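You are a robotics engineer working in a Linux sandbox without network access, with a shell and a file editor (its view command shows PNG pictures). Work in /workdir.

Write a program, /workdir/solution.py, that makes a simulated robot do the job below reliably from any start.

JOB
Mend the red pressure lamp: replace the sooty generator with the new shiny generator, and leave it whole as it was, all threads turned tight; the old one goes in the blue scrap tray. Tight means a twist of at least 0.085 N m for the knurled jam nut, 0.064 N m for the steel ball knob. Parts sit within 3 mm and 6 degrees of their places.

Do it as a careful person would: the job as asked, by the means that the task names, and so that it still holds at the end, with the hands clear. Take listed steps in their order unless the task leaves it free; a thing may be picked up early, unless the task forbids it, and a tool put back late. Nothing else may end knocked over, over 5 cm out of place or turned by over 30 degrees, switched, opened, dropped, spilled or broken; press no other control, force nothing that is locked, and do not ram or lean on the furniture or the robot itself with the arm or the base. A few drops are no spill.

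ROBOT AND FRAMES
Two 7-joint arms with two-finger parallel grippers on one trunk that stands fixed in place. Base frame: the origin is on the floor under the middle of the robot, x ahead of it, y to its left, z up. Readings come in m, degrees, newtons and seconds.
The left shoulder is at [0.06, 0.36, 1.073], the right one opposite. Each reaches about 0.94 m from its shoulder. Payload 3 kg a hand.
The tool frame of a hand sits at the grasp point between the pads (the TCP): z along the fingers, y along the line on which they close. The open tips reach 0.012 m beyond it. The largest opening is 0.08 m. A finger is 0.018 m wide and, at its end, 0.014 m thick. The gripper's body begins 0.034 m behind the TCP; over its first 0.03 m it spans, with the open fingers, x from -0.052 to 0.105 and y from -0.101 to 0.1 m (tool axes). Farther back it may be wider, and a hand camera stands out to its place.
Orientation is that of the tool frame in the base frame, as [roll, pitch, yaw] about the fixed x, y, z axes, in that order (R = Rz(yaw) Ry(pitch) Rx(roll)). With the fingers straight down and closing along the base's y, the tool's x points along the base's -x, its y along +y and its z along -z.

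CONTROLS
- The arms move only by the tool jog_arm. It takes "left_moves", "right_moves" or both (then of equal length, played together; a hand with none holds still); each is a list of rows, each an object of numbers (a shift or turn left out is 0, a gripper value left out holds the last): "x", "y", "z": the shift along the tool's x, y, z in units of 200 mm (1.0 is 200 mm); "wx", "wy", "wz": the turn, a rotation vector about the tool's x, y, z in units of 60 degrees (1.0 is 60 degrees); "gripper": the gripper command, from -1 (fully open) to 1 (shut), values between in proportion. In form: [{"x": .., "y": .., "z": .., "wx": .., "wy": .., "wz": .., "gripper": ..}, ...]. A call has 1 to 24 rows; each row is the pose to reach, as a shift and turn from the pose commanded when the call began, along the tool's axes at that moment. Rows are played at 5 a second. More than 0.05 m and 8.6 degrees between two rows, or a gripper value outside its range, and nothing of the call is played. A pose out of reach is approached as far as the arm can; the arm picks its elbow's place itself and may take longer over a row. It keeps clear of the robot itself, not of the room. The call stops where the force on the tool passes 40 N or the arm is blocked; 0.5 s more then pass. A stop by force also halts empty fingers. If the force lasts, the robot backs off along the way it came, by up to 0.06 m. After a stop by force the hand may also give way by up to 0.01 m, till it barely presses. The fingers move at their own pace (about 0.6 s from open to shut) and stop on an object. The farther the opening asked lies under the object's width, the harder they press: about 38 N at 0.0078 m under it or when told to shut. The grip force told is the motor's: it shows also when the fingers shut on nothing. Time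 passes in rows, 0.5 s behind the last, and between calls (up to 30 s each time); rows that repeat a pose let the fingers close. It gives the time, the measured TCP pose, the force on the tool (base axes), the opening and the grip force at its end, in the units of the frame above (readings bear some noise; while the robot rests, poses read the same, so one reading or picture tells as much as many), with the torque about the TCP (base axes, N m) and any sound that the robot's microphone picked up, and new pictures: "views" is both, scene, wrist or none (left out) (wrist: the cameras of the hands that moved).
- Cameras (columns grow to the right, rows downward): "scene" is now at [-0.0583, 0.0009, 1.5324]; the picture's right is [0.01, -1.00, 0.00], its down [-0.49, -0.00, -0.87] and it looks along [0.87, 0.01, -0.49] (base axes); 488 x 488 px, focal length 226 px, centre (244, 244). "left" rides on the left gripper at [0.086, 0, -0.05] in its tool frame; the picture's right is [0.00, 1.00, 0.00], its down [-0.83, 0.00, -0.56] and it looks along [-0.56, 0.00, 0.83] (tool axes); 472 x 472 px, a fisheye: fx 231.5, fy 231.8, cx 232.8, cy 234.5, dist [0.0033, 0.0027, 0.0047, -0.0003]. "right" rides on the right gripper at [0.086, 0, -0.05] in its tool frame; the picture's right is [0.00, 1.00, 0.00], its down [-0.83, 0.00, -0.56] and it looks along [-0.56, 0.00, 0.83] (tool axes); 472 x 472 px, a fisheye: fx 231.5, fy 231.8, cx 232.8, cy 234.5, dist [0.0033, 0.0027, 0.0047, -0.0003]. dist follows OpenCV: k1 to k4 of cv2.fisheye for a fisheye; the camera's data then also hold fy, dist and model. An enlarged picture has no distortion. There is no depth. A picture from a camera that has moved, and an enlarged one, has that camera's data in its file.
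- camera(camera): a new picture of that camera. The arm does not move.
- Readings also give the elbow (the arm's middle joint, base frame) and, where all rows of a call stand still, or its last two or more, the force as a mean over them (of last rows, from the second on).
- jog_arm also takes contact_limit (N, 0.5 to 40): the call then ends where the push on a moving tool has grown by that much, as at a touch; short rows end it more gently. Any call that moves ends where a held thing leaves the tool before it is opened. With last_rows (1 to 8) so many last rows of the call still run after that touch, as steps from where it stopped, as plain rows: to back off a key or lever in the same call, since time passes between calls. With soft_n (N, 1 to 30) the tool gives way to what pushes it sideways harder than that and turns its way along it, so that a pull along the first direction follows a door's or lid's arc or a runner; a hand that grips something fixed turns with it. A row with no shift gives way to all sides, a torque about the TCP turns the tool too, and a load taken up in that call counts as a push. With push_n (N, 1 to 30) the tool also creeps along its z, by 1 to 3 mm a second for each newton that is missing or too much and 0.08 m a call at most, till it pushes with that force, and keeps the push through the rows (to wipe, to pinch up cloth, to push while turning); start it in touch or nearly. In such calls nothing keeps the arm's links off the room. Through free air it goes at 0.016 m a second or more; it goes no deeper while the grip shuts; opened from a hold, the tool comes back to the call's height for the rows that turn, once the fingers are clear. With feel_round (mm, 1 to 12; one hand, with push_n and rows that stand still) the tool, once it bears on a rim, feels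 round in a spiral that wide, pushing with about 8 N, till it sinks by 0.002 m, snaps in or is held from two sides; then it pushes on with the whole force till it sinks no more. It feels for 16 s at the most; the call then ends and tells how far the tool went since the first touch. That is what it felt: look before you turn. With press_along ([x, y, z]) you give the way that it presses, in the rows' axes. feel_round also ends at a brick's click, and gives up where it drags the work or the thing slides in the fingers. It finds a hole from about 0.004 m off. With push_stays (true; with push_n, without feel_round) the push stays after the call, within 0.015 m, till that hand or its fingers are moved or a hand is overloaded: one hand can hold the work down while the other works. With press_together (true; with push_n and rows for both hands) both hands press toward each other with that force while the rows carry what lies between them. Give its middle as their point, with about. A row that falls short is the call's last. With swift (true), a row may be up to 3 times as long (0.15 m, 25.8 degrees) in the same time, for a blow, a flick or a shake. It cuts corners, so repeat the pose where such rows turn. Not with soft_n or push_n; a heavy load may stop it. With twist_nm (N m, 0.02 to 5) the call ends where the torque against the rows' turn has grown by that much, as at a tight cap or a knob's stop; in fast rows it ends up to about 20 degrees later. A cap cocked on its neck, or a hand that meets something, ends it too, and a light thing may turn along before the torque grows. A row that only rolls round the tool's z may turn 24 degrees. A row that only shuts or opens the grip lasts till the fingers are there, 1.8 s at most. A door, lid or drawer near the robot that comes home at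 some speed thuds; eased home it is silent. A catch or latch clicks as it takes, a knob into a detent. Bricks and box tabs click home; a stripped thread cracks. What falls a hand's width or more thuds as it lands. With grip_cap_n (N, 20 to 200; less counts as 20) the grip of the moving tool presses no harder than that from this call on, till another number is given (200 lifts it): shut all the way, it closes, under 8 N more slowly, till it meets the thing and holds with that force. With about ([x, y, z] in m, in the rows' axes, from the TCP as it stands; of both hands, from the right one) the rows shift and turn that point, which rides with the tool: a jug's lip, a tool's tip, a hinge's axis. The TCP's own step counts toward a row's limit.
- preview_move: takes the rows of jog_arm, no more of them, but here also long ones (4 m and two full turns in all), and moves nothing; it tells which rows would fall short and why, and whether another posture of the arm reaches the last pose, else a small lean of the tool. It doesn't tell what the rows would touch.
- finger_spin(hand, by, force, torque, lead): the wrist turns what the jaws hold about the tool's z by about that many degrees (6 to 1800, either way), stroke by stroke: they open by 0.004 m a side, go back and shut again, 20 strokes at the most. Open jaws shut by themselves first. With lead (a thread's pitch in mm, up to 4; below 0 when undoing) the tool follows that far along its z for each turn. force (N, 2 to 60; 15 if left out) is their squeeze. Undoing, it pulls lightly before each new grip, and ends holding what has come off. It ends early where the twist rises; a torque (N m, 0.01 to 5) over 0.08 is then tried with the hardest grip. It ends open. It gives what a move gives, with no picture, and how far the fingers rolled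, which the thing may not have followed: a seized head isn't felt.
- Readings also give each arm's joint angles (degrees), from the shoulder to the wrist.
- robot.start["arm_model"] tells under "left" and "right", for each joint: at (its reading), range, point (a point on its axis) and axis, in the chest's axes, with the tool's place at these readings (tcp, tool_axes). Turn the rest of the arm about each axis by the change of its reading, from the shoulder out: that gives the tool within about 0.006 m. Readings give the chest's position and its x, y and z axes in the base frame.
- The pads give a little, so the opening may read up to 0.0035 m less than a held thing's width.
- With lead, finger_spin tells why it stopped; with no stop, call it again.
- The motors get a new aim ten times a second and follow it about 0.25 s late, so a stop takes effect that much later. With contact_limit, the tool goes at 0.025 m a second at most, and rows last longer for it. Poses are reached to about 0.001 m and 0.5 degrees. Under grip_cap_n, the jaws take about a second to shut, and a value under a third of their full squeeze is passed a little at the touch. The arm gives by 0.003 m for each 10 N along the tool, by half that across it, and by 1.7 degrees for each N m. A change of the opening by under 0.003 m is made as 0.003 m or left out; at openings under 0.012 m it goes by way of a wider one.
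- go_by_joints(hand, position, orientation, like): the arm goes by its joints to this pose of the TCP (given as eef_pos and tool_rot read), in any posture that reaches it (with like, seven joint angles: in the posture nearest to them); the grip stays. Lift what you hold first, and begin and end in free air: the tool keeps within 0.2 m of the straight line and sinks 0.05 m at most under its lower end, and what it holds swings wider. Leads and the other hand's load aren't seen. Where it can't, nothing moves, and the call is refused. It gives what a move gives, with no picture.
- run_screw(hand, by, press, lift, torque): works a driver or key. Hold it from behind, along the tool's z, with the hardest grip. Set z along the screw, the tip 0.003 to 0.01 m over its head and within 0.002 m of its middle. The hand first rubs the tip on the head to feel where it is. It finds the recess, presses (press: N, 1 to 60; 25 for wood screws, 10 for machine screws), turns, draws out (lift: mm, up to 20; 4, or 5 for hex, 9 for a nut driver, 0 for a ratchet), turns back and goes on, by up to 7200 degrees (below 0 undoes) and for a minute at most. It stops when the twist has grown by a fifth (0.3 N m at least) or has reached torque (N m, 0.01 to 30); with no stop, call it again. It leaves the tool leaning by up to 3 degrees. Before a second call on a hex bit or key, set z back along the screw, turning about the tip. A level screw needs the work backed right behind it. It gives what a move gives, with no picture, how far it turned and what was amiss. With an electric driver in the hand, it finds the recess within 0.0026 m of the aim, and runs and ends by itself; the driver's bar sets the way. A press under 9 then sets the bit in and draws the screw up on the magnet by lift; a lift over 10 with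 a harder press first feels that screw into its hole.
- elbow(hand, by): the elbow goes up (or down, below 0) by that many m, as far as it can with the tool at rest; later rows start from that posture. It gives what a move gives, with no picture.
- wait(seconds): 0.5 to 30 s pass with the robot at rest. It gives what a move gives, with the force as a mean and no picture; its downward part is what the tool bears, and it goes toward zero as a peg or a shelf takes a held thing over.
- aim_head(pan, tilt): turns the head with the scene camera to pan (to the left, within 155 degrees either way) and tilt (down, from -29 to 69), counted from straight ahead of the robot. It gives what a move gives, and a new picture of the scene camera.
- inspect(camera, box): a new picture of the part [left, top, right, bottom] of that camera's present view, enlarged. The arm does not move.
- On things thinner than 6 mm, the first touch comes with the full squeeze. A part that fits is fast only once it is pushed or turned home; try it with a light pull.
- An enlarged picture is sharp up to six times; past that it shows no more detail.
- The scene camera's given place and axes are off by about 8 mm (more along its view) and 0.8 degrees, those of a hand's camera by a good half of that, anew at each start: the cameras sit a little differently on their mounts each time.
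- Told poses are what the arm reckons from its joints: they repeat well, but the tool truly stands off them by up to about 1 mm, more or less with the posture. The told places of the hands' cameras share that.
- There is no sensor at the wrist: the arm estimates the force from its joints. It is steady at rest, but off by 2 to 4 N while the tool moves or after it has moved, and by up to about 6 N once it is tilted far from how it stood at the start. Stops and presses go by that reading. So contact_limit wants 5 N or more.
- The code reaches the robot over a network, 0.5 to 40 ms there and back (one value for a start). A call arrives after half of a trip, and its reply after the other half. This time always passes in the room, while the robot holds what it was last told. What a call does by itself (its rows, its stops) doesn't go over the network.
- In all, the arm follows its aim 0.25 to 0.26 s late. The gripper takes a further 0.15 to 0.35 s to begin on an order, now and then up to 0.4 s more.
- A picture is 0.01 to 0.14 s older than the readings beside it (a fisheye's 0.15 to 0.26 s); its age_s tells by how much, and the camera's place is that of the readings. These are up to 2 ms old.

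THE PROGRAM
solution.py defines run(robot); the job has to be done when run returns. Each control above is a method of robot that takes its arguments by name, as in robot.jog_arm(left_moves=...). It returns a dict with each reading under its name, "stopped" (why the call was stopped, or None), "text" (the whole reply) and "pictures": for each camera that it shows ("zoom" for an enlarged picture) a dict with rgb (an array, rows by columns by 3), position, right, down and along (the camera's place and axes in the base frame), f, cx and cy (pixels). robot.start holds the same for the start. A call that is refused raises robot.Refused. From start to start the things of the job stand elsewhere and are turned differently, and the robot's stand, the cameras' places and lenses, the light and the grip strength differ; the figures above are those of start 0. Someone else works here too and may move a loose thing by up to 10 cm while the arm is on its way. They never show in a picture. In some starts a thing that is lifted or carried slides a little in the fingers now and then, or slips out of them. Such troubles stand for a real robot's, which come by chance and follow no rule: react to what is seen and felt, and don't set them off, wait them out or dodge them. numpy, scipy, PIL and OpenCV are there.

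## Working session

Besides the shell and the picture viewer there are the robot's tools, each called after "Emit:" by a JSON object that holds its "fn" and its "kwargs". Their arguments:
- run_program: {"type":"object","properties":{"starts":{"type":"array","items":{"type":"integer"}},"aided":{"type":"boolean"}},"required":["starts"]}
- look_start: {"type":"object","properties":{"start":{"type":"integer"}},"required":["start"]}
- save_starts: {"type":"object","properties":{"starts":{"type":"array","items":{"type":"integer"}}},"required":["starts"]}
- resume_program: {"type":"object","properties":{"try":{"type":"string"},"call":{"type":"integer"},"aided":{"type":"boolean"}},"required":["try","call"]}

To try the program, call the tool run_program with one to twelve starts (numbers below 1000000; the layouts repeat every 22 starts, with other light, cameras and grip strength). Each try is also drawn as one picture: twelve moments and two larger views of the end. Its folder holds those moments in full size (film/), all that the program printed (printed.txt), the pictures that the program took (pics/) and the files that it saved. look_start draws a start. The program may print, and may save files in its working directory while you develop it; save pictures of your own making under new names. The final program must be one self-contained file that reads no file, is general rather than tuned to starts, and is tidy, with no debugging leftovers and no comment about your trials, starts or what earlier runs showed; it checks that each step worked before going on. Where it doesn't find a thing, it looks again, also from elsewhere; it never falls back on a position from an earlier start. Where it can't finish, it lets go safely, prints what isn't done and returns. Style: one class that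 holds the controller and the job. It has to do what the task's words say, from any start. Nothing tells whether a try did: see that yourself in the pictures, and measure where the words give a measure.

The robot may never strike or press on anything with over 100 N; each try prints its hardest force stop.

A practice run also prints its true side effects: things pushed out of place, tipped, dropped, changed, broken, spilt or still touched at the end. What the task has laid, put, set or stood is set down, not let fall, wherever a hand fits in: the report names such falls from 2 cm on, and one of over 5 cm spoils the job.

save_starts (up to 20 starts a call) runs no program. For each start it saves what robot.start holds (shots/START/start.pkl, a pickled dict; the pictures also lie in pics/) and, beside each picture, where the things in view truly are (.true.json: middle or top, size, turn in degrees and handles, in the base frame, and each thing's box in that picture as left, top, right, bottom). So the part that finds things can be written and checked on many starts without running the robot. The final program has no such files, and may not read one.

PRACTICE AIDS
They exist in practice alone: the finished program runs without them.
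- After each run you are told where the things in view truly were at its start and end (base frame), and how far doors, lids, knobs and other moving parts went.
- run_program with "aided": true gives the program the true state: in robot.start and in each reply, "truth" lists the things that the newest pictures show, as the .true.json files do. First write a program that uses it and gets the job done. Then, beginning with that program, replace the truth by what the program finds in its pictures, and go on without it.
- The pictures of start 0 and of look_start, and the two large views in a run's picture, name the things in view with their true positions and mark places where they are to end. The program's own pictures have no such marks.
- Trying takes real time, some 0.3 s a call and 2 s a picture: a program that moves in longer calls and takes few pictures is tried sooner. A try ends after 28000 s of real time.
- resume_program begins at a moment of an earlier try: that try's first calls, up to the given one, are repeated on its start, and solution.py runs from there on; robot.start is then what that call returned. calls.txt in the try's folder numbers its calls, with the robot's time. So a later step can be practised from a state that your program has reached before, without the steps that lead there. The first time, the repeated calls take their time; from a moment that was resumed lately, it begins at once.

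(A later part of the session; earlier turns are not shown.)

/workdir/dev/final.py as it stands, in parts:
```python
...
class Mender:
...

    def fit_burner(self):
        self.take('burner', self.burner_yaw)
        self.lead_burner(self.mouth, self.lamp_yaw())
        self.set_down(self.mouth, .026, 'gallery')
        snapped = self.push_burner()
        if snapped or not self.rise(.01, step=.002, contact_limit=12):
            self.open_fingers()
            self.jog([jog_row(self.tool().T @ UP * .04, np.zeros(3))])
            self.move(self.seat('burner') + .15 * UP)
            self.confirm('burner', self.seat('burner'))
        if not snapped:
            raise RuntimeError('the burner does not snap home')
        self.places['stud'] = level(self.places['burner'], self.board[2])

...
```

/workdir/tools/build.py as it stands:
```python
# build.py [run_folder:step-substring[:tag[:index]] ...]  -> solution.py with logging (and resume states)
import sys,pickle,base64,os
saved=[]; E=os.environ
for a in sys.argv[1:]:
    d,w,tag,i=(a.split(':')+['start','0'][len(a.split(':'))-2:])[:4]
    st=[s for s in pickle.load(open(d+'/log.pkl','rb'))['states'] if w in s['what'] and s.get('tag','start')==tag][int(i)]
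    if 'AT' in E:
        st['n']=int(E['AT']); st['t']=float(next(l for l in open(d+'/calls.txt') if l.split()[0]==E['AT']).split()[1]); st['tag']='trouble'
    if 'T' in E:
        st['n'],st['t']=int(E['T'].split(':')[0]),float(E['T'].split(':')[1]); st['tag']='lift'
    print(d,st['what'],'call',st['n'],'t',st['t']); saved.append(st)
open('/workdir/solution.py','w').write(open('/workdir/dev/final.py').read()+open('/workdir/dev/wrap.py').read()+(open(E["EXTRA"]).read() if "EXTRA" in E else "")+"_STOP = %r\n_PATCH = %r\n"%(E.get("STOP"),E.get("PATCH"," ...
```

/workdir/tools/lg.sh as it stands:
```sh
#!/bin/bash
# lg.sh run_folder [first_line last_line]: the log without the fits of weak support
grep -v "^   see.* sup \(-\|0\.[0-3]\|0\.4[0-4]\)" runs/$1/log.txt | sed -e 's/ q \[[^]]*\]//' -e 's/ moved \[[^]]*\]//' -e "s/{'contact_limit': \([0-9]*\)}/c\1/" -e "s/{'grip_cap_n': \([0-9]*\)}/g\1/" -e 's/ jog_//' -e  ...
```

Emit:
{"fn": "resume_program", "kwargs": {"try": "050_start48", "call": 629, "aided": true}}

```text
start 48: the program ran to its end; ended at 1117 s after 0 calls; force stops 0; side effects: none; picture: runs/056_start48/film.png
truly, at the start (base frame, m): shiny generator middle [0.595, -0.025, 0.877], turned -90.0 degrees; preheater cup middle [0.628, 0.11, 0.984], turned -90.0 degrees; dusty glass globe middle [0.655, 0.11, 0.995], turned -90.0 degrees; red enamel hood middle [0.655, 0.11, 1.064], turned -90.0 degrees; knurled jam nut middle [0.628, 0.11, 0.963], turned -90.0 degrees; tarnished burner middle [0.642, 0.11, 1.024], turned -90.0 degrees; steel ball knob middle [0.655, 0.11, 1.103], turned -90.0 degrees; scrap top [0.71, -0.095, 0.836], turned -90.0 degrees
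truly, at the end (base frame, m): shiny generator middle [0.626, 0.109, 0.989], turned -85.0 degrees; preheater cup middle [0.626, 0.108, 0.984], turned -78.0 degrees; dusty glass globe middle [0.701, 0.266, 0.882], turned -101.0 degrees; red enamel hood middle [0.607, 0.33, 0.858], turned -115.0 degrees; knurled jam nut middle [0.627, 0.108, 0.963], turned 32.0 degrees; tarnished burner middle [0.682, 0.268, 0.918], turned -90.0 degrees; steel ball knob middle [0.567, 0.213, 0.843], turned -174.0 degrees; sooty generator middle [0.716, -0.095, 0.84], turned 1.0 degrees; scrap top [0.71, -0.095, 0.836], turned -90.0 degrees; red lamp fount middle [0.654, 0.107, 0.896], turned -93.0 degrees; repair board middle [0.655, 0.11, 0.833], turned -90.0 degrees; filler cap middle [0.863, 0.147, 0.968], turned -90.0 degrees; blue scrap tray middle [0.71, -0.095, 0.843], turned -90.0 degrees; looped generator tube middle [0.93, 0.146, 1.069], turned -90.0 degrees; fuel valve wheel middle [0.954, 0.074, 0.989], turned to 0.0 degrees (shut 0.0, open 180.0); pressure lantern middle [0.94, 0.15, 1.052], turned -90.0 degrees
truly, parts that move: fuel valve wheel turns from 0 (shut) to 180 (open) degrees: 0 at the start, 0 to 0 on the way, 0 at the end
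Traceback (most recent call last):
  File "solution.py", line 1433, in run
    job.run()
    ~~~~~~~^^
  File "solution.py", line 1261, in run
    while steps and self.attempt(*steps[0]):
                    ~~~~~~~~~~~~^^^^^^^^^^^
  File "solution.py", line 1404, in _attempt
    _save(self, what, 'start')
    ~~~~~^^^^^^^^^^^^^^^^^^^^^
  File "solution.py", line 1381, in _save
    state['lenses'] = {h: dict({k: self.lenses[h][k] for k in ('f', 'cx', 'cy')}, rgb=[0] * len(self.lenses[h]['rgb'])) for h in SHOULDERS}
                                   ~~~~~~~~~~~^^^
KeyError: 'left'

calls 0 t 1116.8
```

```bash
cd /workdir; tools/lg.sh 056_start48 1 80
```

```text
(no output)
```

```bash
cd /workdir; STOP="fit the globe" PATCH="job.set_down=lambda place,*a,j=job:(vars(j).pop('set_down'), j.set_down(lambda n:j.mouth(n)+[0,.016,0],*a))" python3 tools/build.py "runs/051_start48:fit the burner:lift"
```

```text
runs/051_start48 fit the burner call 525 t 981.9
```

Emit:
{"fn": "resume_program", "kwargs": {"try": "051_start48", "call": 525, "aided": true}}

```text
start 48: the program crashed; ended at 1037 s after 38 calls; force stops 0; side effects: none; picture: runs/057_start48/film.png
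truly, at the start (base frame, m): shiny generator middle [0.595, -0.025, 0.877], turned -90.0 degrees; preheater cup middle [0.628, 0.11, 0.984], turned -90.0 degrees; dusty glass globe middle [0.655, 0.11, 0.995], turned -90.0 degrees; red enamel hood middle [0.655, 0.11, 1.064], turned -90.0 degrees; knurled jam nut middle [0.628, 0.11, 0.963], turned -90.0 degrees; tarnished burner middle [0.642, 0.11, 1.024], turned -90.0 degrees; steel ball knob middle [0.655, 0.11, 1.103], turned -90.0 degrees; scrap top [0.71, -0.095, 0.836], turned -90.0 degrees
truly, at the end (base frame, m): shiny generator middle [0.627, 0.107, 0.989], turned -90.0 degrees; preheater cup middle [0.627, 0.107, 0.984], turned -91.0 degrees; dusty glass globe middle [0.71, 0.269, 0.882], turned -97.0 degrees; red enamel hood middle [0.608, 0.329, 0.858], turned -115.0 degrees; knurled jam nut middle [0.628, 0.107, 0.963], turned 53.0 degrees; tarnished burner middle [0.642, 0.107, 1.024], turned -90.0 degrees; steel ball knob middle [0.567, 0.215, 0.843], turned -176.0 degrees; sooty generator middle [0.71, -0.095, 0.84], turned 175.0 degrees; scrap top [0.71, -0.095, 0.836], turned -90.0 degrees; red lamp fount middle [0.654, 0.107, 0.896], turned -91.0 degrees; filler cap middle [0.863, 0.147, 0.968], turned -90.0 degrees; looped generator tube middle [0.93, 0.146, 1.069], turned -90.0 degrees; lantern mantle middle [0.951, 0.131, 1.088], turned -90.0 degrees; lantern mantle middle [0.951, 0.174, 1.089], turned -90.0 degrees; repair board middle [0.655, 0.11, 0.833], turned -90.0 degrees; fuel valve wheel middle [0.954, 0.074, 0.989], turned to 0.0 degrees (shut 0.0, open 180.0)
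truly, parts that move: fuel valve wheel turns from 0 (shut) to 180 (open) degrees: 0 at the start, 0 to 0 on the way, 0 at the end; lantern bail turns from 0 (shut) to 160 (open) degrees: -0 at the start, -0 to -0 on the way, -0 at the end; pump plunger slides from 0 (shut) to 90 (open) mm: 0 at the start, 0 to 0 on the way, 0 at the end; generator jam nut turns from 0 (shut) to 1440 (open) degrees: 0 at the start, 0 to 0 on the way, 0 at the end
   (call 543)
Trying to fit the burner: the burner does not snap home
calls 563 t 1036.8
Traceback (most recent call last):
  File "solution.py", line 1441, in run
    _pickle.dump(dict(states=_D.states, fits=_D.fits), open('log.pkl', 'wb'))
    ~~~~~~~~~~~~^^^^^^^^^^^^^^^^^^^^^^^^^^^^^^^^^^^^^^^^^^^^^^^^^^^^^^^^^^^^^
_pickle.PicklingError: Can't pickle <function <lambda> at 0x7f153da9e520>: import of module '<run_path>' failed
```

```bash
cd /workdir; tools/lg.sh 057_start48 1 90
```

```text
===== fit the burner call 525 cpu 2
526 983.9 l 7 c12 [54, 160, 164] 0 F [1, 2, 0] op 5.6 41 
527 986.0 l 8  [54, 161, 272] 1 F [1, 0, 0] op 5.6 41 
   see 529 pic 1 burner held [54, 161, 140] sup 0.80  yaw 0.2 err [-0, 0, 0] true yaw 0.0 tilt 0
   see 529 pic 1 burner held [53, 161, 141] sup 0.83  yaw -0.1 err [-0, 0, 0] true yaw 0.0 tilt 0
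   see 529 pic 1 burner held [55, 161, 140] sup 0.84  yaw -0.1 err [0, 0, 0] true yaw 0.0 tilt 0
530 990.3 l 7  [30, 27, 273] 0 F [1, 1, -1] op 5.6 41 
531 991.4 l 3  [-2, -2, 273] 0 F [0, 1, 1] op 5.6 41 
532 992.6 l 1 c8 [-0, 12, 272] 0 F [1, 1, 0] op 5.6 41 
   see 534 pic 2 burner held [0, 12, 140] sup 0.77  yaw -0.5 err [0, 0, 1] true yaw -1.0 tilt 0
   see 534 pic 2 burner held [-0, 12, 140] sup 0.78  yaw -0.4 err [0, 0, 1] true yaw -1.0 tilt 0
   see 534 pic 2 burner held [1, 12, 140] sup 0.78  yaw -0.5 err [1, 0, 1] true yaw -1.0 tilt 0
   see 535 pic 3 gallery  [-0, -3, 0] sup 0.65   err [0, 0, 0] true yaw -1.0 tilt 0
536 995.8 l 1 c10 [-0, 12, 272] 0 F [1, 2, 0] op 5.6 41 
537 997.3 l 5 c6 [-0, 13, 253] 0 F [0, 0, 0] op 5.6 41 
538 999.2 l 8 c5 [-0, 13, 247] 0 F [0, 0, 1] op 5.6 41 STOP 7 (left hand): the force on the tool changed by as much as was asked; the commanded pose n
539 1002.5 l 14 {'push_n': 26, 'press_along': [-0.0017453283658983086, 0.0017453257076118797, 0.9999969538288951]} [-0, 13, 247] 0 F [0, 1, 25] op 5.6
540 1005.8 l 14 {'push_n': 28, 'press_along': [-0.0017453283658983086, 0.0017453257076118797, 0.9999969538288951]} [0, 13, 247] 0 F [0, 2, 28] op 5.6 
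541 1009.1 l 14 {'push_n': 30, 'press_along': [-0.0017453283658983086, 0.0017453257076118797, 0.9999969538288951]} [0, 12, 247] 0 F [1, 3, 29] op 5.6 
542 1012.4 l 14 {'push_n': 6, 'press_along': [-0.0017453283658983086, 0.0017453257076118797, 0.9999969538288951]} [-0, 13, 247] 0 F [2, 1, 6] op 5.6 4
543 1014.1 l 6 c12 [-1, 13, 252] 0 F [1, 1, -2] op 5.6 41 
TROUBLE RuntimeError('the burner does not snap home')
544 1015.7 l 5 c12 [-1, 14, 273] 0 F [0, 1, -1] op 5.6 42 
545 1016.4 l 1  [-2, 14, 272] 0 F [1, 1, 0] op 5.6 41 
   see 547 pic 4 burner held [-2, 14, 140] sup 0.80  yaw -0.7 err [0, 0, 0] true yaw -1.0 tilt 0
   see 547 pic 4 burner held [-3, 14, 141] sup 0.81  yaw -0.8 err [-0, 0, 1] true yaw -1.0 tilt 0
   see 547 pic 4 burner held [-2, 14, 141] sup 0.79  yaw -0.7 err [1, 0, 0] true yaw -1.0 tilt 0
548 1019.6 l 2  [29, 26, 273] 1 F [0, 0, 0] op 5.6 41 
549 1020.7 l 3  [-0, -2, 273] 1 F [2, 0, 0] op 5.6 41 
550 1021.4 l 1 c8 [-0, -2, 271] 1 F [1, 0, 0] op 5.6 41 
   see 552 pic 5 burner held [-0, -3, 140] sup 0.78  yaw 0.1 err [0, -0, 0] true yaw 0.0 tilt 0
   see 552 pic 5 burner held [-1, -3, 141] sup 0.80  yaw 0.1 err [-0, 0, 1] true yaw 0.0 tilt 0
   see 552 pic 5 burner held [-1, -3, 141] sup 0.80  yaw 0.0 err [-0, 0, 1] true yaw 0.0 tilt 0
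   see 553 pic 6 gallery  [-0, -3, 0] sup 0.62   err [0, 0, 0] true yaw -1.0 tilt 0
554 1024.4 l 1 c10 [-0, -3, 271] 1 F [1, 0, 0] op 5.6 42 
555 1025.9 l 5 c6 [-0, -3, 254] 1 F [2, 1, 1] op 5.6 42 
556 1028.0 l 8 c5 [-0, -2, 245] 1 F [1, 1, 1] op 5.6 41 STOP 8 (left hand): the force on the tool changed by as much as was asked; the commanded pose 
557 1031.3 l 14 {'push_n': 26, 'press_along': [0.003490651415223732, -0.0017453177327606494, 0.9999923845803572]} [-0, -2, 244] 1 F [-2, 2, 24] op 5.6
   !! 557 heard: snap
558 1033.2 l 1 g200 [-0, -2, 244] 1 F [1, 1, 1] op 20.6 0 
559 1033.9 l 1  [-0, -2, 270] 1 F [1, 1, 0] op 20.6 0 
560 1034.7 l 1  [-0, -2, 262] 1 F [1, 0, 2] op 20.6 0 
561 1035.8 l 3  [-0, -3, 308] 1 F [1, 1, 1] op 20.6 0 
   see 563 pic 7 burner  [-0, -2, 113] sup 0.74  yaw 0.1 err [0, 0, 0] true yaw 0.0 tilt 0
```

```bash
cd /workdir; sed -i 's/if snapped or not self.rise(.01, step=.002, contact_limit=12):/if snapped or not self.rise(.015, step=.002, contact_limit=12):/' dev/final.py
python3 - <<'E'
s=open('/workdir/dev/final.py').read()
a='''    def fit_burner(self):
'''
b='''    def fit_burner(self):
        """A burner that has not snapped in is kept in the hand for another try, unless it resists a light pull."""
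'''
assert s.count(a)==1
open('/workdir/dev/final.py','w').write(s.replace(a,b))
E
awk 'length>120' dev/final.py; python3 -m pyflakes dev/final.py 2>&1 | head; head -30 dev/faults.py; cd dev; time OMP_NUM_THREADS=1 timeout 500 python3 faults.py 2>&1 | tail -30
```

```text
python3.13: No module named pyflakes
import sys; sys.path.insert(0,'dev')
from mock import *
def mover(name,step,d):
    def f(m):
        if not getattr(m,'done',0) and m.step==step and apart(m.p['left'],m.P[name])<.07 and m.p['left'][2]-m.P[name][2]-PARTS[name].grip<.09:
            m.done=1; m.P[name]=m.P[name]+d; print('  moved',name,m.P[name]-m.L)
    return f
def slip(name,step,z):
    def f(m):
        if not getattr(m,'done',0) and m.step==step and m.held['left'] and z(m.P[name]-m.L):
            m.done=1; m.held['left']=None; m.op['left']=0; m.P[name][2]=m.floor(name,m.P[name]); print('  slipped',name,m.P[name]-m.L)
    return f
def drop(name,step,z,to,lean,yaw):
    def f(m):
        h='right' if name=='old generator' else 'left'
        if not getattr(m,'done',0) and m.step==step and m.held[h] and m.P[name][2]-m.L[2]>z:
            m.done=1; m.held[h]=None; m.op[h]=0; m.Q[name]=rotations(yaw*UP)@rotations([0,lean,0]); m.P[name]=m.L+[*to,0]-m.Q[name][:,2]*PARTS[name].length/2; m.P[name][2]=m.floor(name,m.P[name]); print('  dropped',name,to,lean,yaw)
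    return f
def play2(n,c):
    m=play(n,c)
    print('   calls',m.n,{k:np.round((v-m.L)*1000).astype(int).tolist() for k,v in m.P.items() if k!='old generator' and np.linalg.norm(v-(m.G if PARTS[k].base=='stub' else m.L)-PARTS[k].seat*UP)>.002})
cases=[mover('knob','tighten the knob',[.05,-.01,0]),mover('hood','fit the hood',[.06,-.03,0]),mover('nut','tighten the jam nut',[-.05,-.06,-.115]),
 mover('cup','fit the cup',[.03,.07,-.115]),mover('cup','fit the cup',[-.02,.03,0]),mover('globe','fit the globe',[0,-.04,0]),mover('burner','fit the burner',[0,-.05,-.003]),mover('new generator','fit the new generator',[.05,.02,0]),
 slip('knob','take off the knob',lambda f:f[1]>.08),slip('hood','take off the hood',lambda f:f[2]>.22),slip('globe','take off the globe',lambda f:f[2]>.13),slip('burner','pull the burner',lambda f:f[2]>.13),
 slip('cup','take off the cup',lambda f:f[2]>.16),slip('nut','unscrew the jam nut',lambda f:f[2]>.14),slip('new generator','fit the new generator',lambda f:f[2]>.01),
 slip('nut','tighten the jam nut',lambda f:f[2]>.13),slip('cup','fit the cup',lambda f:f[2]>.13),slip('burner','fit the burner',lambda f:f[2]>.02),slip('globe','fit the globe',lambda f:f[2]>.02),slip('hood','fit the hood',lambda f:f[2]>.02),slip('knob','tighten the knob',lambda f:f[2]>.02)]
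def slipr(m):
    if not getattr(m,'done',0) and m.held['right'] and m.P['old generator'][2]-m.L[2]>.125:
        m.done=1; m.held['right']=None; m.op['right']=0; m.P['old generator'][2]=m.L[2]+.116; m.Q['old generator']=np.eye(3); print('  slipped old')
cases+=[slipr,drop('nut','tighten the jam nut',.2,(-.027,-.12),90,56),drop('old generator','scrap the sooty generator',.15,(-.03,-.09),90,56)]
  slipped globe [0.055 0.16  0.   ]
Trying to fit the globe: the globe slipped out of the fingers
The lamp is mended.
   calls 619 {}
  slipped hood [-0.047  0.22   0.   ]
Trying to fit the hood: the hood slipped out of the fingers
The lamp is mended.
   calls 619 {}
  slipped knob [-0.088  0.105  0.   ]
Trying to tighten the knob: the knob slipped out of the fingers
The lamp is mended.
   calls 619 {}
  slipped old
Trying to scrap the sooty generator: the old generator slipped out of the fingers
The lamp is mended.
   calls 643 {}
  dropped nut (-0.027, -0.12) 90 56
Trying to tighten the jam nut: the nut slipped out of the fingers
Trying to tighten the jam nut: the nut is not seen standing anywhere
Trying to tighten the jam nut: the nut is not seen standing anywhere
Trying to tighten the jam nut: the nut is not seen standing anywhere
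Not done: tighten the jam nut, fit the cup, fit the burner, fit the globe, fit the hood, tighten the knob
   calls 494 {'knob': [-88, 105, 0], 'hood': [-47, 220, 0], 'globe': [55, 160, 0], 'burner': [55, 160, 3], 'cup': [28, 0, 115], 'nut': [-35, -132, 10]}
  dropped old generator (-0.03, -0.09) 90 56
Trying to scrap the sooty generator: the old generator slipped out of the fingers
Trying to scrap the sooty generator: the old generator is not seen standing anywhere
Trying to scrap the sooty generator: the old generator is not seen standing anywhere
Trying to scrap the sooty generator: the old generator is not seen standing anywhere
Not done: scrap the sooty generator, fit the new generator, tighten the jam nut, fit the cup, fit the burner, fit the globe, fit the hood, tighten the knob
   calls 472 {'knob': [-88, 105, 0], 'hood': [-47, 220, 0], 'globe': [55, 160, 0], 'burner': [55, 160, 3], 'cup': [28, 0, 115], 'nut': [5, -32, 115], 'new generator': [-60, -135, 4]}
real	0m16.127s
user	0m15.831s
sys	0m0.232s
```

```bash
cd /workdir; cp dev/final.py dev/final_v8.py; cp dev/final.py solution.py
```

```text
(no output)
```

Emit:
{"fn": "run_program", "kwargs": {"starts": [42,43,49,50,51,53,54,57,58,59,61,63]}}

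```text
start 42: the program ran to its end; ended at 1276 s after 631 calls; force stops 0; side effects: none; picture: runs/058_start42/film.png
truly, at the start (base frame, m): shiny generator middle [0.645, 0.075, 0.877], turned -90.0 degrees; preheater cup middle [0.678, 0.21, 0.984], turned -90.0 degrees; dusty glass globe middle [0.705, 0.21, 0.995], turned -90.0 degrees; red enamel hood middle [0.705, 0.21, 1.064], turned -90.0 degrees; knurled jam nut middle [0.678, 0.21, 0.963], turned -90.0 degrees; tarnished burner middle [0.692, 0.21, 1.024], turned -90.0 degrees; steel ball knob middle [0.705, 0.21, 1.103], turned -90.0 degrees; scrap top [0.76, 0.005, 0.836], turned -90.0 degrees
truly, at the end (base frame, m): shiny generator middle [0.676, 0.209, 0.989], turned -100.0 degrees; preheater cup middle [0.675, 0.209, 0.984], turned -94.0 degrees; dusty glass globe middle [0.703, 0.207, 0.995], turned -88.0 degrees; red enamel hood middle [0.704, 0.208, 1.064], turned -92.0 degrees; knurled jam nut middle [0.676, 0.209, 0.963], turned 32.0 degrees; tarnished burner middle [0.69, 0.208, 1.024], turned -93.0 degrees; steel ball knob middle [0.703, 0.208, 1.103], turned -104.0 degrees; sooty generator middle [0.759, 0.002, 0.84], turned 17.0 degrees; scrap top [0.76, 0.005, 0.836], turned -90.0 degrees; red lamp fount middle [0.702, 0.208, 0.896], turned -94.0 degrees; repair board middle [0.705, 0.21, 0.833], turned -90.0 degrees; filler cap middle [0.913, 0.247, 0.968], turned -90.0 degrees; looped generator tube middle [0.98, 0.246, 1.069], turned -90.0 degrees
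truly, parts that move: lantern bail turns from 0 (shut) to 160 (open) degrees: -0 at the start, -0 to -0 on the way, -0 at the end; generator jam nut turns from 0 (shut) to 1440 (open) degrees: 0 at the start, 0 to 0 on the way, 0 at the end; fuel valve wheel turns from 0 (shut) to 180 (open) degrees: 0 at the start, 0 to 0 on the way, 0 at the end; right mantle holder turns from 0 (shut) to 8 (open) degrees: -0 at the start, -0 to -0 on the way, -0 at the end; left mantle holder turns from 0 (shut) to 8 (open) degrees: 0 at the start, 0 to 0 on the way, 0 at the end; pump plunger slides from 0 (shut) to 90 (open) mm: 0 at the start, 0 to 0 on the way, 0 at the end; lighter trigger slides from 0 (shut) to 9 (open) mm: -0 at the start, -0 to -0 on the way, -0 at the end
The lamp is mended.

start 43: the program ran to its end; ended at 1279 s after 634 calls; force stops 0; side effects: none; picture: runs/058_start43/film.png
truly, at the start (base frame, m): shiny generator middle [0.695, -0.075, 0.877], turned -90.0 degrees; preheater cup middle [0.728, 0.06, 0.984], turned -90.0 degrees; dusty glass globe middle [0.755, 0.06, 0.995], turned -90.0 degrees; red enamel hood middle [0.755, 0.06, 1.064], turned -90.0 degrees; knurled jam nut middle [0.728, 0.06, 0.963], turned -90.0 degrees; tarnished burner middle [0.742, 0.06, 1.024], turned -90.0 degrees; steel ball knob middle [0.755, 0.06, 1.103], turned -90.0 degrees; scrap top [0.81, -0.145, 0.836], turned -90.0 degrees
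truly, at the end (base frame, m): shiny generator middle [0.728, 0.06, 0.989], turned -95.0 degrees; preheater cup middle [0.728, 0.06, 0.984], turned -97.0 degrees; dusty glass globe middle [0.754, 0.056, 0.995], turned -93.0 degrees; red enamel hood middle [0.755, 0.056, 1.064], turned -97.0 degrees; knurled jam nut middle [0.728, 0.059, 0.963], turned 51.0 degrees; tarnished burner middle [0.742, 0.057, 1.024], turned -97.0 degrees; steel ball knob middle [0.755, 0.056, 1.103], turned -87.0 degrees; sooty generator middle [0.813, -0.143, 0.84], turned 2.0 degrees; scrap top [0.81, -0.145, 0.836], turned -90.0 degrees; red lamp fount middle [0.754, 0.056, 0.896], turned -98.0 degrees; repair board middle [0.755, 0.06, 0.833], turned -90.0 degrees; filler cap middle [0.963, 0.097, 0.968], turned -90.0 degrees; looped generator tube middle [1.03, 0.096, 1.069], turned -90.0 degrees
truly, parts that move: lantern bail turns from 0 (shut) to 160 (open) degrees: -0 at the start, -0 to -0 on the way, -0 at the end; fuel valve wheel turns from 0 (shut) to 180 (open) degrees: 0 at the start, 0 to 0 on the way, 0 at the end; generator jam nut turns from 0 (shut) to 1440 (open) degrees: 0 at the start, 0 to 0 on the way, 0 at the end; right mantle holder turns from 0 (shut) to 8 (open) degrees: -0 at the start, -0 to -0 on the way, -0 at the end; left mantle holder turns from 0 (shut) to 8 (open) degrees: 0 at the start, 0 to 0 on the way, 0 at the end; pump plunger slides from 0 (shut) to 90 (open) mm: 0 at the start, 0 to 0 on the way, 0 at the end; lighter trigger slides from 0 (shut) to 9 (open) mm: -0 at the start, -0 to -0 on the way, -0 at the end
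The lamp is mended.

start 49: the program ran to its end; ended at 330 s after 250 calls; force stops 0; side effects: rl ball nut on the floor; picture: runs/058_start49/film.png
truly, at the start (base frame, m): shiny generator middle [0.695, 0.025, 0.877], turned -90.0 degrees; preheater cup middle [0.728, 0.16, 0.984], turned -90.0 degrees; dusty glass globe middle [0.755, 0.16, 0.995], turned -90.0 degrees; red enamel hood middle [0.755, 0.16, 1.064], turned -90.0 degrees; tarnished burner middle [0.742, 0.16, 1.024], turned -90.0 degrees; steel ball knob middle [0.755, 0.16, 1.103], turned -90.0 degrees; scrap top [0.718, -0.069, 0.836], turned -47.0 degrees
truly, at the end (base frame, m): shiny generator middle [0.695, 0.025, 0.877], turned -90.0 degrees; preheater cup middle [0.728, 0.16, 0.984], turned -90.0 degrees; dusty glass globe middle [0.755, 0.16, 0.995], turned -90.0 degrees; red enamel hood middle [0.755, 0.16, 1.064], turned -90.0 degrees; knurled jam nut middle [0.728, 0.16, 0.963], turned -90.0 degrees; tarnished burner middle [0.742, 0.16, 1.024], turned -90.0 degrees; steel ball knob middle [0.522, 0.56, 0.012], turned -77.0 degrees; scrap top [0.718, -0.069, 0.836], turned -47.0 degrees; red lamp fount middle [0.754, 0.16, 0.896], turned -90.0 degrees; repair board middle [0.755, 0.16, 0.833], turned -90.0 degrees; filler cap middle [0.963, 0.197, 0.968], turned -90.0 degrees; blue scrap tray middle [0.718, -0.069, 0.843], turned -47.0 degrees; looped generator tube middle [1.03, 0.196, 1.069], turned -90.0 degrees
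truly, parts that move: lantern bail turns from 0 (shut) to 160 (open) degrees: -0 at the start, -0 to -0 on the way, -0 at the end; generator jam nut turns from 0 (shut) to 1440 (open) degrees: 0 at the start, 0 to 0 on the way, 0 at the end; fuel valve wheel turns from 0 (shut) to 180 (open) degrees: 0 at the start, 0 to 0 on the way, 0 at the end
Trying to take off the knob: the knob slipped out of the fingers
Trying to take off the knob: the knob is not seen standing anywhere
Trying to take off the knob: the knob is not seen standing anywhere
Trying to take off the knob: the knob is not seen standing anywhere
Not done: take off the knob, take off the hood, see how the lamp is turned, take off the globe, pull the burner, take off the cup, unscrew the jam nut, scrap the sooty generator, fit the new generator, tighten the jam nut, fit the cup, fit the burner, fit the globe, fit the hood, tighten the knob

start 50: the program ran to its end; ended at 1287 s after 648 calls; force stops 0; side effects: none; picture: runs/058_start50/film.png
truly, at the start (base frame, m): shiny generator middle [0.595, -0.075, 0.877], turned -90.0 degrees; preheater cup middle [0.628, 0.06, 0.984], turned -90.0 degrees; dusty glass globe middle [0.655, 0.06, 0.995], turned -90.0 degrees; red enamel hood middle [0.655, 0.06, 1.064], turned -90.0 degrees; knurled jam nut middle [0.628, 0.06, 0.963], turned -90.0 degrees; tarnished burner middle [0.642, 0.06, 1.024], turned -90.0 degrees; steel ball knob middle [0.655, 0.06, 1.103], turned -90.0 degrees; scrap top [0.589, -0.163, 0.836], turned -94.0 degrees
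truly, at the end (base frame, m): shiny generator middle [0.628, 0.06, 0.989], turned -98.0 degrees; preheater cup middle [0.627, 0.06, 0.984], turned -99.0 degrees; dusty glass globe middle [0.656, 0.055, 0.995], turned -88.0 degrees; red enamel hood middle [0.655, 0.056, 1.064], turned -97.0 degrees; knurled jam nut middle [0.628, 0.06, 0.963], turned 40.0 degrees; tarnished burner middle [0.642, 0.058, 1.024], turned -98.0 degrees; steel ball knob middle [0.655, 0.056, 1.103], turned -95.0 degrees; sooty generator middle [0.588, -0.168, 0.84], turned 28.0 degrees; scrap top [0.589, -0.163, 0.836], turned -94.0 degrees; blue scrap tray middle [0.589, -0.163, 0.843], turned -94.0 degrees; red lamp fount middle [0.654, 0.056, 0.896], turned -99.0 degrees; repair board middle [0.655, 0.06, 0.833], turned -90.0 degrees; filler cap middle [0.863, 0.097, 0.968], turned -90.0 degrees; looped generator tube middle [0.93, 0.096, 1.069], turned -90.0 degrees
truly, parts that move: lantern bail turns from 0 (shut) to 160 (open) degrees: -0 at the start, -0 to -0 on the way, -0 at the end; generator jam nut turns from 0 (shut) to 1440 (open) degrees: 0 at the start, 0 to 0 on the way, 0 at the end; fuel valve wheel turns from 0 (shut) to 180 (open) degrees: 0 at the start, 0 to 0 on the way, 0 at the end; right mantle holder turns from 0 (shut) to 8 (open) degrees: -0 at the start, -0 to -0 on the way, -0 at the end; left mantle holder turns from 0 (shut) to 8 (open) degrees: 0 at the start, 0 to 0 on the way, 0 at the end; pump plunger slides from 0 (shut) to 90 (open) mm: 0 at the start, 0 to 0 on the way, 0 at the end; lighter trigger slides from 0 (shut) to 9 (open) mm: -0 at the start, -0 to -0 on the way, -0 at the end
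The lamp is mended.

start 51: the program ran to its end; ended at 1273 s after 629 calls; force stops 0; side effects: none; picture: runs/058_start51/film.png
truly, at the start (base frame, m): shiny generator middle [0.595, -0.125, 0.877], turned -90.0 degrees; preheater cup middle [0.628, 0.01, 0.984], turned -90.0 degrees; dusty glass globe middle [0.655, 0.01, 0.995], turned -90.0 degrees; red enamel hood middle [0.655, 0.01, 1.064], turned -90.0 degrees; knurled jam nut middle [0.628, 0.01, 0.963], turned -90.0 degrees; tarnished burner middle [0.642, 0.01, 1.024], turned -90.0 degrees; steel ball knob middle [0.655, 0.01, 1.103], turned -90.0 degrees; scrap top [0.604, -0.216, 0.836], turned 81.0 degrees
truly, at the end (base frame, m): shiny generator middle [0.627, 0.009, 0.989], turned -92.0 degrees; preheater cup middle [0.626, 0.008, 0.984], turned -95.0 degrees; dusty glass globe middle [0.654, 0.006, 0.995], turned -89.0 degrees; red enamel hood middle [0.654, 0.007, 1.064], turned -94.0 degrees; knurled jam nut middle [0.627, 0.009, 0.963], turned 42.0 degrees; tarnished burner middle [0.64, 0.008, 1.024], turned -94.0 degrees; steel ball knob middle [0.654, 0.007, 1.103], turned -89.0 degrees; sooty generator middle [0.604, -0.218, 0.84], turned -22.0 degrees; scrap top [0.604, -0.216, 0.836], turned 82.0 degrees; blue scrap tray middle [0.604, -0.216, 0.843], turned 82.0 degrees; red lamp fount middle [0.653, 0.007, 0.896], turned -95.0 degrees; repair board middle [0.655, 0.01, 0.833], turned -90.0 degrees; filler cap middle [0.863, 0.047, 0.968], turned -90.0 degrees; looped generator tube middle [0.93, 0.046, 1.069], turned -90.0 degrees
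truly, parts that move: lantern bail turns from 0 (shut) to 160 (open) degrees: -0 at the start, -0 to -0 on the way, -0 at the end; generator jam nut turns from 0 (shut) to 1440 (open) degrees: 0 at the start, 0 to 0 on the way, 0 at the end; fuel valve wheel turns from 0 (shut) to 180 (open) degrees: 0 at the start, 0 to 0 on the way, 0 at the end; right mantle holder turns from 0 (shut) to 8 (open) degrees: -0 at the start, -0 to -0 on the way, -0 at the end; left mantle holder turns from 0 (shut) to 8 (open) degrees: 0 at the start, 0 to 0 on the way, 0 at the end; pump plunger slides from 0 (shut) to 90 (open) mm: 0 at the start, 0 to 0 on the way, 0 at the end; lighter trigger slides from 0 (shut) to 9 (open) mm: -0 at the start, -0 to -0 on the way, -0 at the end
The lamp is mended.

start 53: the program ran to its end; ended at 1294 s after 629 calls; force stops 0; side effects: none; picture: runs/058_start53/film.png
truly, at the start (base frame, m): shiny generator middle [0.695, 0.025, 0.877], turned -90.0 degrees; preheater cup middle [0.728, 0.16, 0.984], turned -90.0 degrees; dusty glass globe middle [0.755, 0.16, 0.995], turned -90.0 degrees; red enamel hood middle [0.755, 0.16, 1.064], turned -90.0 degrees; knurled jam nut middle [0.728, 0.16, 0.963], turned -90.0 degrees; tarnished burner middle [0.742, 0.16, 1.024], turned -90.0 degrees; steel ball knob middle [0.755, 0.16, 1.103], turned -90.0 degrees; scrap top [0.81, -0.045, 0.836], turned -90.0 degrees
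truly, at the end (base frame, m): shiny generator middle [0.728, 0.163, 0.989], turned -99.0 degrees; preheater cup middle [0.728, 0.163, 0.984], turned -102.0 degrees; dusty glass globe middle [0.754, 0.157, 0.995], turned -96.0 degrees; red enamel hood middle [0.754, 0.157, 1.064], turned -101.0 degrees; knurled jam nut middle [0.728, 0.163, 0.963], turned 20.0 degrees; tarnished burner middle [0.742, 0.16, 1.024], turned -100.0 degrees; steel ball knob middle [0.755, 0.158, 1.103], turned -112.0 degrees; sooty generator middle [0.804, -0.042, 0.84], turned 18.0 degrees; scrap top [0.81, -0.045, 0.836], turned -90.0 degrees; red lamp fount middle [0.754, 0.158, 0.896], turned -101.0 degrees; repair board middle [0.755, 0.16, 0.833], turned -90.0 degrees; filler cap middle [0.963, 0.197, 0.968], turned -90.0 degrees; looped generator tube middle [1.03, 0.196, 1.069], turned -90.0 degrees
truly, parts that move: lantern bail turns from 0 (shut) to 160 (open) degrees: -0 at the start, -0 to -0 on the way, -0 at the end; generator jam nut turns from 0 (shut) to 1440 (open) degrees: 0 at the start, 0 to 0 on the way, 0 at the end; fuel valve wheel turns from 0 (shut) to 180 (open) degrees: 0 at the start, 0 to 0 on the way, 0 at the end; right mantle holder turns from 0 (shut) to 8 (open) degrees: -0 at the start, -0 to -0 on the way, -0 at the end; pump plunger slides from 0 (shut) to 90 (open) mm: 0 at the start, 0 to 0 on the way, 0 at the end; lighter trigger slides from 0 (shut) to 9 (open) mm: -0 at the start, -0 to -0 on the way, -0 at the end; left mantle holder turns from 0 (shut) to 8 (open) degrees: 0 at the start, 0 to 0 on the way, 0 at the end
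The lamp is mended.

start 54: the program ran to its end; ended at 750 s after 404 calls; force stops 2, the hardest at 40 N; side effects: none; picture: runs/058_start54/film.png
truly, at the start (base frame, m): shiny generator middle [0.645, 0.025, 0.877], turned -90.0 degrees; preheater cup middle [0.678, 0.16, 0.984], turned -90.0 degrees; dusty glass globe middle [0.705, 0.16, 0.995], turned -90.0 degrees; red enamel hood middle [0.705, 0.16, 1.064], turned -90.0 degrees; knurled jam nut middle [0.678, 0.16, 0.963], turned -90.0 degrees; tarnished burner middle [0.692, 0.16, 1.024], turned -90.0 degrees; steel ball knob middle [0.705, 0.16, 1.103], turned -90.0 degrees; scrap top [0.76, -0.045, 0.836], turned -90.0 degrees; red lamp fount middle [0.704, 0.16, 0.896], turned -90.0 degrees; lantern mantle middle [1.001, 0.224, 1.089], turned -90.0 degrees; looped generator tube middle [0.98, 0.196, 1.069], turned -90.0 degrees; filler cap middle [0.913, 0.197, 0.968], turned -90.0 degrees
truly, at the end (base frame, m): shiny generator middle [0.645, 0.025, 0.877], turned -90.0 degrees; preheater cup middle [0.732, 0.166, 0.954], turned -57.0 degrees; dusty glass globe middle [0.76, 0.321, 0.882], turned -97.0 degrees; red enamel hood middle [0.659, 0.38, 0.858], turned -119.0 degrees; knurled jam nut middle [0.714, 0.132, 0.962], turned 63.0 degrees; tarnished burner middle [0.747, 0.32, 0.914], turned -89.0 degrees; steel ball knob middle [0.617, 0.265, 0.843], turned -179.0 degrees; sooty generator middle [0.641, -0.024, 0.836], turned -47.0 degrees; scrap top [0.76, -0.045, 0.836], turned -90.0 degrees; red lamp fount middle [0.704, 0.163, 0.896], turned -82.0 degrees; blue scrap tray middle [0.76, -0.045, 0.843], turned -90.0 degrees; repair board middle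 [0.705, 0.16, 0.833], turned -90.0 degrees; pump plunger middle [0.88, -0.2, 0.83], slid to 0.0 (shut 0.0, open 0.09); filler cap middle [0.913, 0.197, 0.968], turned -90.0 degrees; brass hand pump middle [0.88, -0.13, 0.83], turned 90.0 degrees; looped generator tube middle [0.98, 0.196, 1.069], turned -90.0 degrees
truly, parts that move: fuel valve wheel turns from 0 (shut) to 180 (open) degrees: 0 at the start, 0 to 0 on the way, 0 at the end; lantern bail turns from 0 (shut) to 160 (open) degrees: -0 at the start, -0 to -0 on the way, -0 at the end; generator jam nut turns from 0 (shut) to 1440 (open) degrees: 0 at the start, 0 to 0 on the way, 0 at the end; right mantle holder turns from 0 (shut) to 8 (open) degrees: -0 at the start, -0 to -0 on the way, -0 at the end; left mantle holder turns from 0 (shut) to 8 (open) degrees: 0 at the start, 0 to 0 on the way, 0 at the end; pump plunger slides from 0 (shut) to 90 (open) mm: 0 at the start, 0 to 0 on the way, 0 at the end; lighter trigger slides from 0 (shut) to 9 (open) mm: -0 at the start, -0 to -0 on the way, -0 at the end
Trying to scrap the sooty generator: the old generator slipped out of the fingers
Trying to scrap the sooty generator: stopped in row 2 (right hand): the force on the tool passed its limit at 40 N (the readings are from after the stop); the commanded pose is now the measured one
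Trying to scrap the sooty generator: stopped in row 2 (right hand): the force on the tool passed its limit at 40 N (the readings are from after the stop); the commanded pose is now the measured one
Trying to scrap the sooty generator: the right hand falls short of its aim
Not done: scrap the sooty generator, fit the new generator, tighten the jam nut, fit the cup, fit the burner, fit the globe, fit the hood, tighten the knob

start 57: the program ran to its end; ended at 1269 s after 626 calls; force stops 0; side effects: none; picture: runs/058_start57/film.png
truly, at the start (base frame, m): shiny generator middle [0.695, -0.025, 0.877], turned -90.0 degrees; preheater cup middle [0.728, 0.11, 0.984], turned -90.0 degrees; dusty glass globe middle [0.755, 0.11, 0.995], turned -90.0 degrees; red enamel hood middle [0.755, 0.11, 1.064], turned -90.0 degrees; knurled jam nut middle [0.728, 0.11, 0.963], turned -90.0 degrees; tarnished burner middle [0.742, 0.11, 1.024], turned -90.0 degrees; steel ball knob middle [0.755, 0.11, 1.103], turned -90.0 degrees; scrap top [0.81, -0.095, 0.836], turned -90.0 degrees
truly, at the end (base frame, m): shiny generator middle [0.73, 0.112, 0.989], turned -101.0 degrees; preheater cup middle [0.729, 0.112, 0.984], turned -103.0 degrees; dusty glass globe middle [0.756, 0.105, 0.995], turned -97.0 degrees; red enamel hood middle [0.756, 0.105, 1.064], turned -103.0 degrees; knurled jam nut middle [0.73, 0.112, 0.963], turned 53.0 degrees; tarnished burner middle [0.743, 0.109, 1.024], turned -102.0 degrees; steel ball knob middle [0.756, 0.106, 1.103], turned -87.0 degrees; sooty generator middle [0.803, -0.095, 0.84], turned 16.0 degrees; scrap top [0.81, -0.095, 0.836], turned -90.0 degrees; red lamp fount middle [0.755, 0.106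, 0.896], turned -103.0 degrees; repair board middle [0.755, 0.11, 0.833], turned -90.0 degrees; filler cap middle [0.963, 0.147, 0.968], turned -90.0 degrees; looped generator tube middle [1.03, 0.146, 1.069], turned -90.0 degrees
truly, parts that move: fuel valve wheel turns from 0 (shut) to 180 (open) degrees: 0 at the start, 0 to 0 on the way, 0 at the end; lantern bail turns from 0 (shut) to 160 (open) degrees: -0 at the start, -0 to -0 on the way, -0 at the end; generator jam nut turns from 0 (shut) to 1440 (open) degrees: 0 at the start, 0 to 0 on the way, 0 at the end; right mantle holder turns from 0 (shut) to 8 (open) degrees: -0 at the start, -0 to -0 on the way, -0 at the end; left mantle holder turns from 0 (shut) to 8 (open) degrees: 0 at the start, 0 to 0 on the way, 0 at the end; pump plunger slides from 0 (shut) to 90 (open) mm: 0 at the start, 0 to 0 on the way, 0 at the end; lighter trigger slides from 0 (shut) to 9 (open) mm: -0 at the start, -0 to -0 on the way, -0 at the end
The lamp is mended.

start 58: the program ran to its end; ended at 1318 s after 652 calls; force stops 0; side effects: none; picture: runs/058_start58/film.png
truly, at the start (base frame, m): shiny generator middle [0.645, -0.075, 0.877], turned -90.0 degrees; preheater cup middle [0.678, 0.06, 0.984], turned -90.0 degrees; dusty glass globe middle [0.705, 0.06, 0.995], turned -90.0 degrees; red enamel hood middle [0.705, 0.06, 1.064], turned -90.0 degrees; knurled jam nut middle [0.678, 0.06, 0.963], turned -90.0 degrees; tarnished burner middle [0.692, 0.06, 1.024], turned -90.0 degrees; steel ball knob middle [0.705, 0.06, 1.103], turned -90.0 degrees; scrap top [0.76, -0.145, 0.836], turned -90.0 degrees
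truly, at the end (base frame, m): shiny generator middle [0.678, 0.059, 0.989], turned -90.0 degrees; preheater cup middle [0.677, 0.058, 0.984], turned -92.0 degrees; dusty glass globe middle [0.706, 0.057, 0.995], turned -84.0 degrees; red enamel hood middle [0.706, 0.057, 1.064], turned -96.0 degrees; knurled jam nut middle [0.679, 0.058, 0.963], turned 54.0 degrees; tarnished burner middle [0.692, 0.058, 1.024], turned -93.0 degrees; steel ball knob middle [0.706, 0.058, 1.103], turned -106.0 degrees; sooty generator middle [0.762, -0.145, 0.84], turned 17.0 degrees; scrap top [0.76, -0.145, 0.836], turned -90.0 degrees; red lamp fount middle [0.705, 0.058, 0.896], turned -91.0 degrees; repair board middle [0.705, 0.06, 0.833], turned -90.0 degrees; filler cap middle [0.913, 0.097, 0.968], turned -90.0 degrees; blue scrap tray middle [0.76, -0.145, 0.843], turned -90.0 degrees; looped generator tube middle [0.98, 0.096, 1.069], turned -90.0 degrees
truly, parts that move: fuel valve wheel turns from 0 (shut) to 180 (open) degrees: 0 at the start, 0 to 0 on the way, 0 at the end; lantern bail turns from 0 (shut) to 160 (open) degrees: -0 at the start, -0 to -0 on the way, -0 at the end; generator jam nut turns from 0 (shut) to 1440 (open) degrees: 0 at the start, 0 to 0 on the way, 0 at the end; right mantle holder turns from 0 (shut) to 8 (open) degrees: -0 at the start, -0 to -0 on the way, -0 at the end; pump plunger slides from 0 (shut) to 90 (open) mm: 0 at the start, 0 to 0 on the way, 0 at the end; lighter trigger slides from 0 (shut) to 9 (open) mm: -0 at the start, -0 to -0 on the way, -0 at the end
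The lamp is mended.

start 59: the program ran to its end; ended at 1303 s after 624 calls; force stops 0; side effects: none; picture: runs/058_start59/film.png
truly, at the start (base frame, m): shiny generator middle [0.695, 0.025, 0.877], turned -90.0 degrees; preheater cup middle [0.728, 0.16, 0.984], turned -90.0 degrees; dusty glass globe middle [0.755, 0.16, 0.995], turned -90.0 degrees; red enamel hood middle [0.755, 0.16, 1.064], turned -90.0 degrees; knurled jam nut middle [0.728, 0.16, 0.963], turned -90.0 degrees; tarnished burner middle [0.742, 0.16, 1.024], turned -90.0 degrees; steel ball knob middle [0.755, 0.16, 1.103], turned -90.0 degrees; scrap top [0.81, -0.045, 0.836], turned -90.0 degrees
truly, at the end (base frame, m): shiny generator middle [0.73, 0.16, 0.989], turned -95.0 degrees; preheater cup middle [0.73, 0.16, 0.984], turned -104.0 degrees; dusty glass globe middle [0.757, 0.157, 0.995], turned -91.0 degrees; red enamel hood middle [0.758, 0.157, 1.064], turned -96.0 degrees; knurled jam nut middle [0.73, 0.16, 0.963], turned 26.0 degrees; tarnished burner middle [0.744, 0.158, 1.024], turned -97.0 degrees; steel ball knob middle [0.757, 0.157, 1.103], turned -100.0 degrees; sooty generator middle [0.813, -0.041, 0.84], turned 17.0 degrees; scrap top [0.811, -0.045, 0.836], turned -90.0 degrees; red lamp fount middle [0.756, 0.157, 0.896], turned -97.0 degrees; repair board middle [0.755, 0.16, 0.833], turned -90.0 degrees; filler cap middle [0.963, 0.197, 0.968], turned -90.0 degrees; looped generator tube middle [1.03, 0.196, 1.069], turned -90.0 degrees
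truly, parts that move: lantern bail turns from 0 (shut) to 160 (open) degrees: -0 at the start, -0 to -0 on the way, -0 at the end; generator jam nut turns from 0 (shut) to 1440 (open) degrees: 0 at the start, 0 to 0 on the way, 0 at the end; fuel valve wheel turns from 0 (shut) to 180 (open) degrees: 0 at the start, 0 to 0 on the way, 0 at the end; right mantle holder turns from 0 (shut) to 8 (open) degrees: -0 at the start, -0 to -0 on the way, -0 at the end; left mantle holder turns from 0 (shut) to 8 (open) degrees: 0 at the start, 0 to 0 on the way, 0 at the end; pump plunger slides from 0 (shut) to 90 (open) mm: 0 at the start, 0 to 0 on the way, 0 at the end; lighter trigger slides from 0 (shut) to 9 (open) mm: -0 at the start, -0 to -0 on the way, -0 at the end
The lamp is mended.

start 61: the program ran to its end; ended at 1312 s after 628 calls; force stops 0; side effects: none; picture: runs/058_start61/film.png
truly, at the start (base frame, m): shiny generator middle [0.595, -0.125, 0.877], turned -90.0 degrees; preheater cup middle [0.628, 0.01, 0.984], turned -90.0 degrees; dusty glass globe middle [0.655, 0.01, 0.995], turned -90.0 degrees; red enamel hood middle [0.655, 0.01, 1.064], turned -90.0 degrees; knurled jam nut middle [0.628, 0.01, 0.963], turned -90.0 degrees; tarnished burner middle [0.642, 0.01, 1.024], turned -90.0 degrees; steel ball knob middle [0.655, 0.01, 1.103], turned -90.0 degrees; scrap top [0.71, -0.195, 0.836], turned -90.0 degrees
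truly, at the end (base frame, m): shiny generator middle [0.628, 0.011, 0.989], turned -101.0 degrees; preheater cup middle [0.628, 0.011, 0.984], turned -100.0 degrees; dusty glass globe middle [0.656, 0.007, 0.995], turned -93.0 degrees; red enamel hood middle [0.655, 0.007, 1.064], turned -98.0 degrees; knurled jam nut middle [0.628, 0.011, 0.963], turned 43.0 degrees; tarnished burner middle [0.641, 0.009, 1.024], turned -99.0 degrees; steel ball knob middle [0.655, 0.007, 1.103], turned -91.0 degrees; sooty generator middle [0.712, -0.189, 0.84], turned 17.0 degrees; scrap top [0.71, -0.195, 0.836], turned -90.0 degrees; red lamp fount middle [0.654, 0.007, 0.896], turned -99.0 degrees; blue scrap tray middle [0.71, -0.195, 0.843], turned -90.0 degrees; repair board middle [0.655, 0.01, 0.833], turned -90.0 degrees; filler cap middle [0.863, 0.047, 0.968], turned -90.0 degrees; looped generator tube middle [0.93, 0.046, 1.069], turned -90.0 degrees
truly, parts that move: fuel valve wheel turns from 0 (shut) to 180 (open) degrees: 0 at the start, 0 to 0 on the way, 0 at the end; lantern bail turns from 0 (shut) to 160 (open) degrees: -0 at the start, -0 to -0 on the way, -0 at the end; generator jam nut turns from 0 (shut) to 1440 (open) degrees: 0 at the start, 0 to 0 on the way, 0 at the end; right mantle holder turns from 0 (shut) to 8 (open) degrees: -0 at the start, -0 to -0 on the way, -0 at the end; left mantle holder turns from 0 (shut) to 8 (open) degrees: 0 at the start, 0 to 0 on the way, 0 at the end; pump plunger slides from 0 (shut) to 90 (open) mm: 0 at the start, 0 to 0 on the way, 0 at the end; lighter trigger slides from 0 (shut) to 9 (open) mm: -0 at the start, -0 to -0 on the way, -0 at the end
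The lamp is mended.

start 63: the program ran to its end; ended at 1120 s after 628 calls; force stops 0; side effects: none; picture: runs/058_start63/film.png
truly, at the start (base frame, m): shiny generator middle [0.695, -0.025, 0.877], turned -90.0 degrees; preheater cup middle [0.728, 0.11, 0.984], turned -90.0 degrees; dusty glass globe middle [0.755, 0.11, 0.995], turned -90.0 degrees; red enamel hood middle [0.755, 0.11, 1.064], turned -90.0 degrees; knurled jam nut middle [0.728, 0.11, 0.963], turned -90.0 degrees; tarnished burner middle [0.742, 0.11, 1.024], turned -90.0 degrees; steel ball knob middle [0.755, 0.11, 1.103], turned -90.0 degrees; scrap top [0.81, -0.095, 0.836], turned -90.0 degrees
truly, at the end (base frame, m): shiny generator middle [0.728, 0.109, 0.989], turned -97.0 degrees; preheater cup middle [0.727, 0.11, 0.984], turned -96.0 degrees; dusty glass globe middle [0.755, 0.106, 0.995], turned -90.0 degrees; red enamel hood middle [0.755, 0.107, 1.064], turned -97.0 degrees; knurled jam nut middle [0.728, 0.109, 0.963], turned 32.0 degrees; tarnished burner middle [0.742, 0.108, 1.024], turned -97.0 degrees; steel ball knob middle [0.674, 0.152, 0.843], turned 177.0 degrees; sooty generator middle [0.808, -0.091, 0.84], turned 16.0 degrees; scrap top [0.81, -0.095, 0.836], turned -90.0 degrees; red lamp fount middle [0.754, 0.107, 0.896], turned -96.0 degrees; repair board middle [0.755, 0.11, 0.833], turned -90.0 degrees; filler cap middle [0.963, 0.147, 0.968], turned -90.0 degrees; looped generator tube middle [1.03, 0.146, 1.069], turned -90.0 degrees
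truly, parts that move: fuel valve wheel turns from 0 (shut) to 180 (open) degrees: 0 at the start, 0 to 0 on the way, 0 at the end; lantern bail turns from 0 (shut) to 160 (open) degrees: -0 at the start, -0 to -0 on the way, -0 at the end; generator jam nut turns from 0 (shut) to 1440 (open) degrees: 0 at the start, 0 to 0 on the way, 0 at the end; right mantle holder turns from 0 (shut) to 8 (open) degrees: -0 at the start, -0 to -0 on the way, -0 at the end; left mantle holder turns from 0 (shut) to 8 (open) degrees: 0 at the start, 0 to 0 on the way, 0 at the end; pump plunger slides from 0 (shut) to 90 (open) mm: 0 at the start, 0 to 0 on the way, 0 at the end; lighter trigger slides from 0 (shut) to 9 (open) mm: -0 at the start, -0 to -0 on the way, -0 at the end
Trying to tighten the knob: the knob is not between the fingers
Trying to tighten the knob: the hand has no room round the knob
Trying to tighten the knob: the hand has no room round the knob
Trying to tighten the knob: the hand has no room round the knob
Not done: tighten the knob
```

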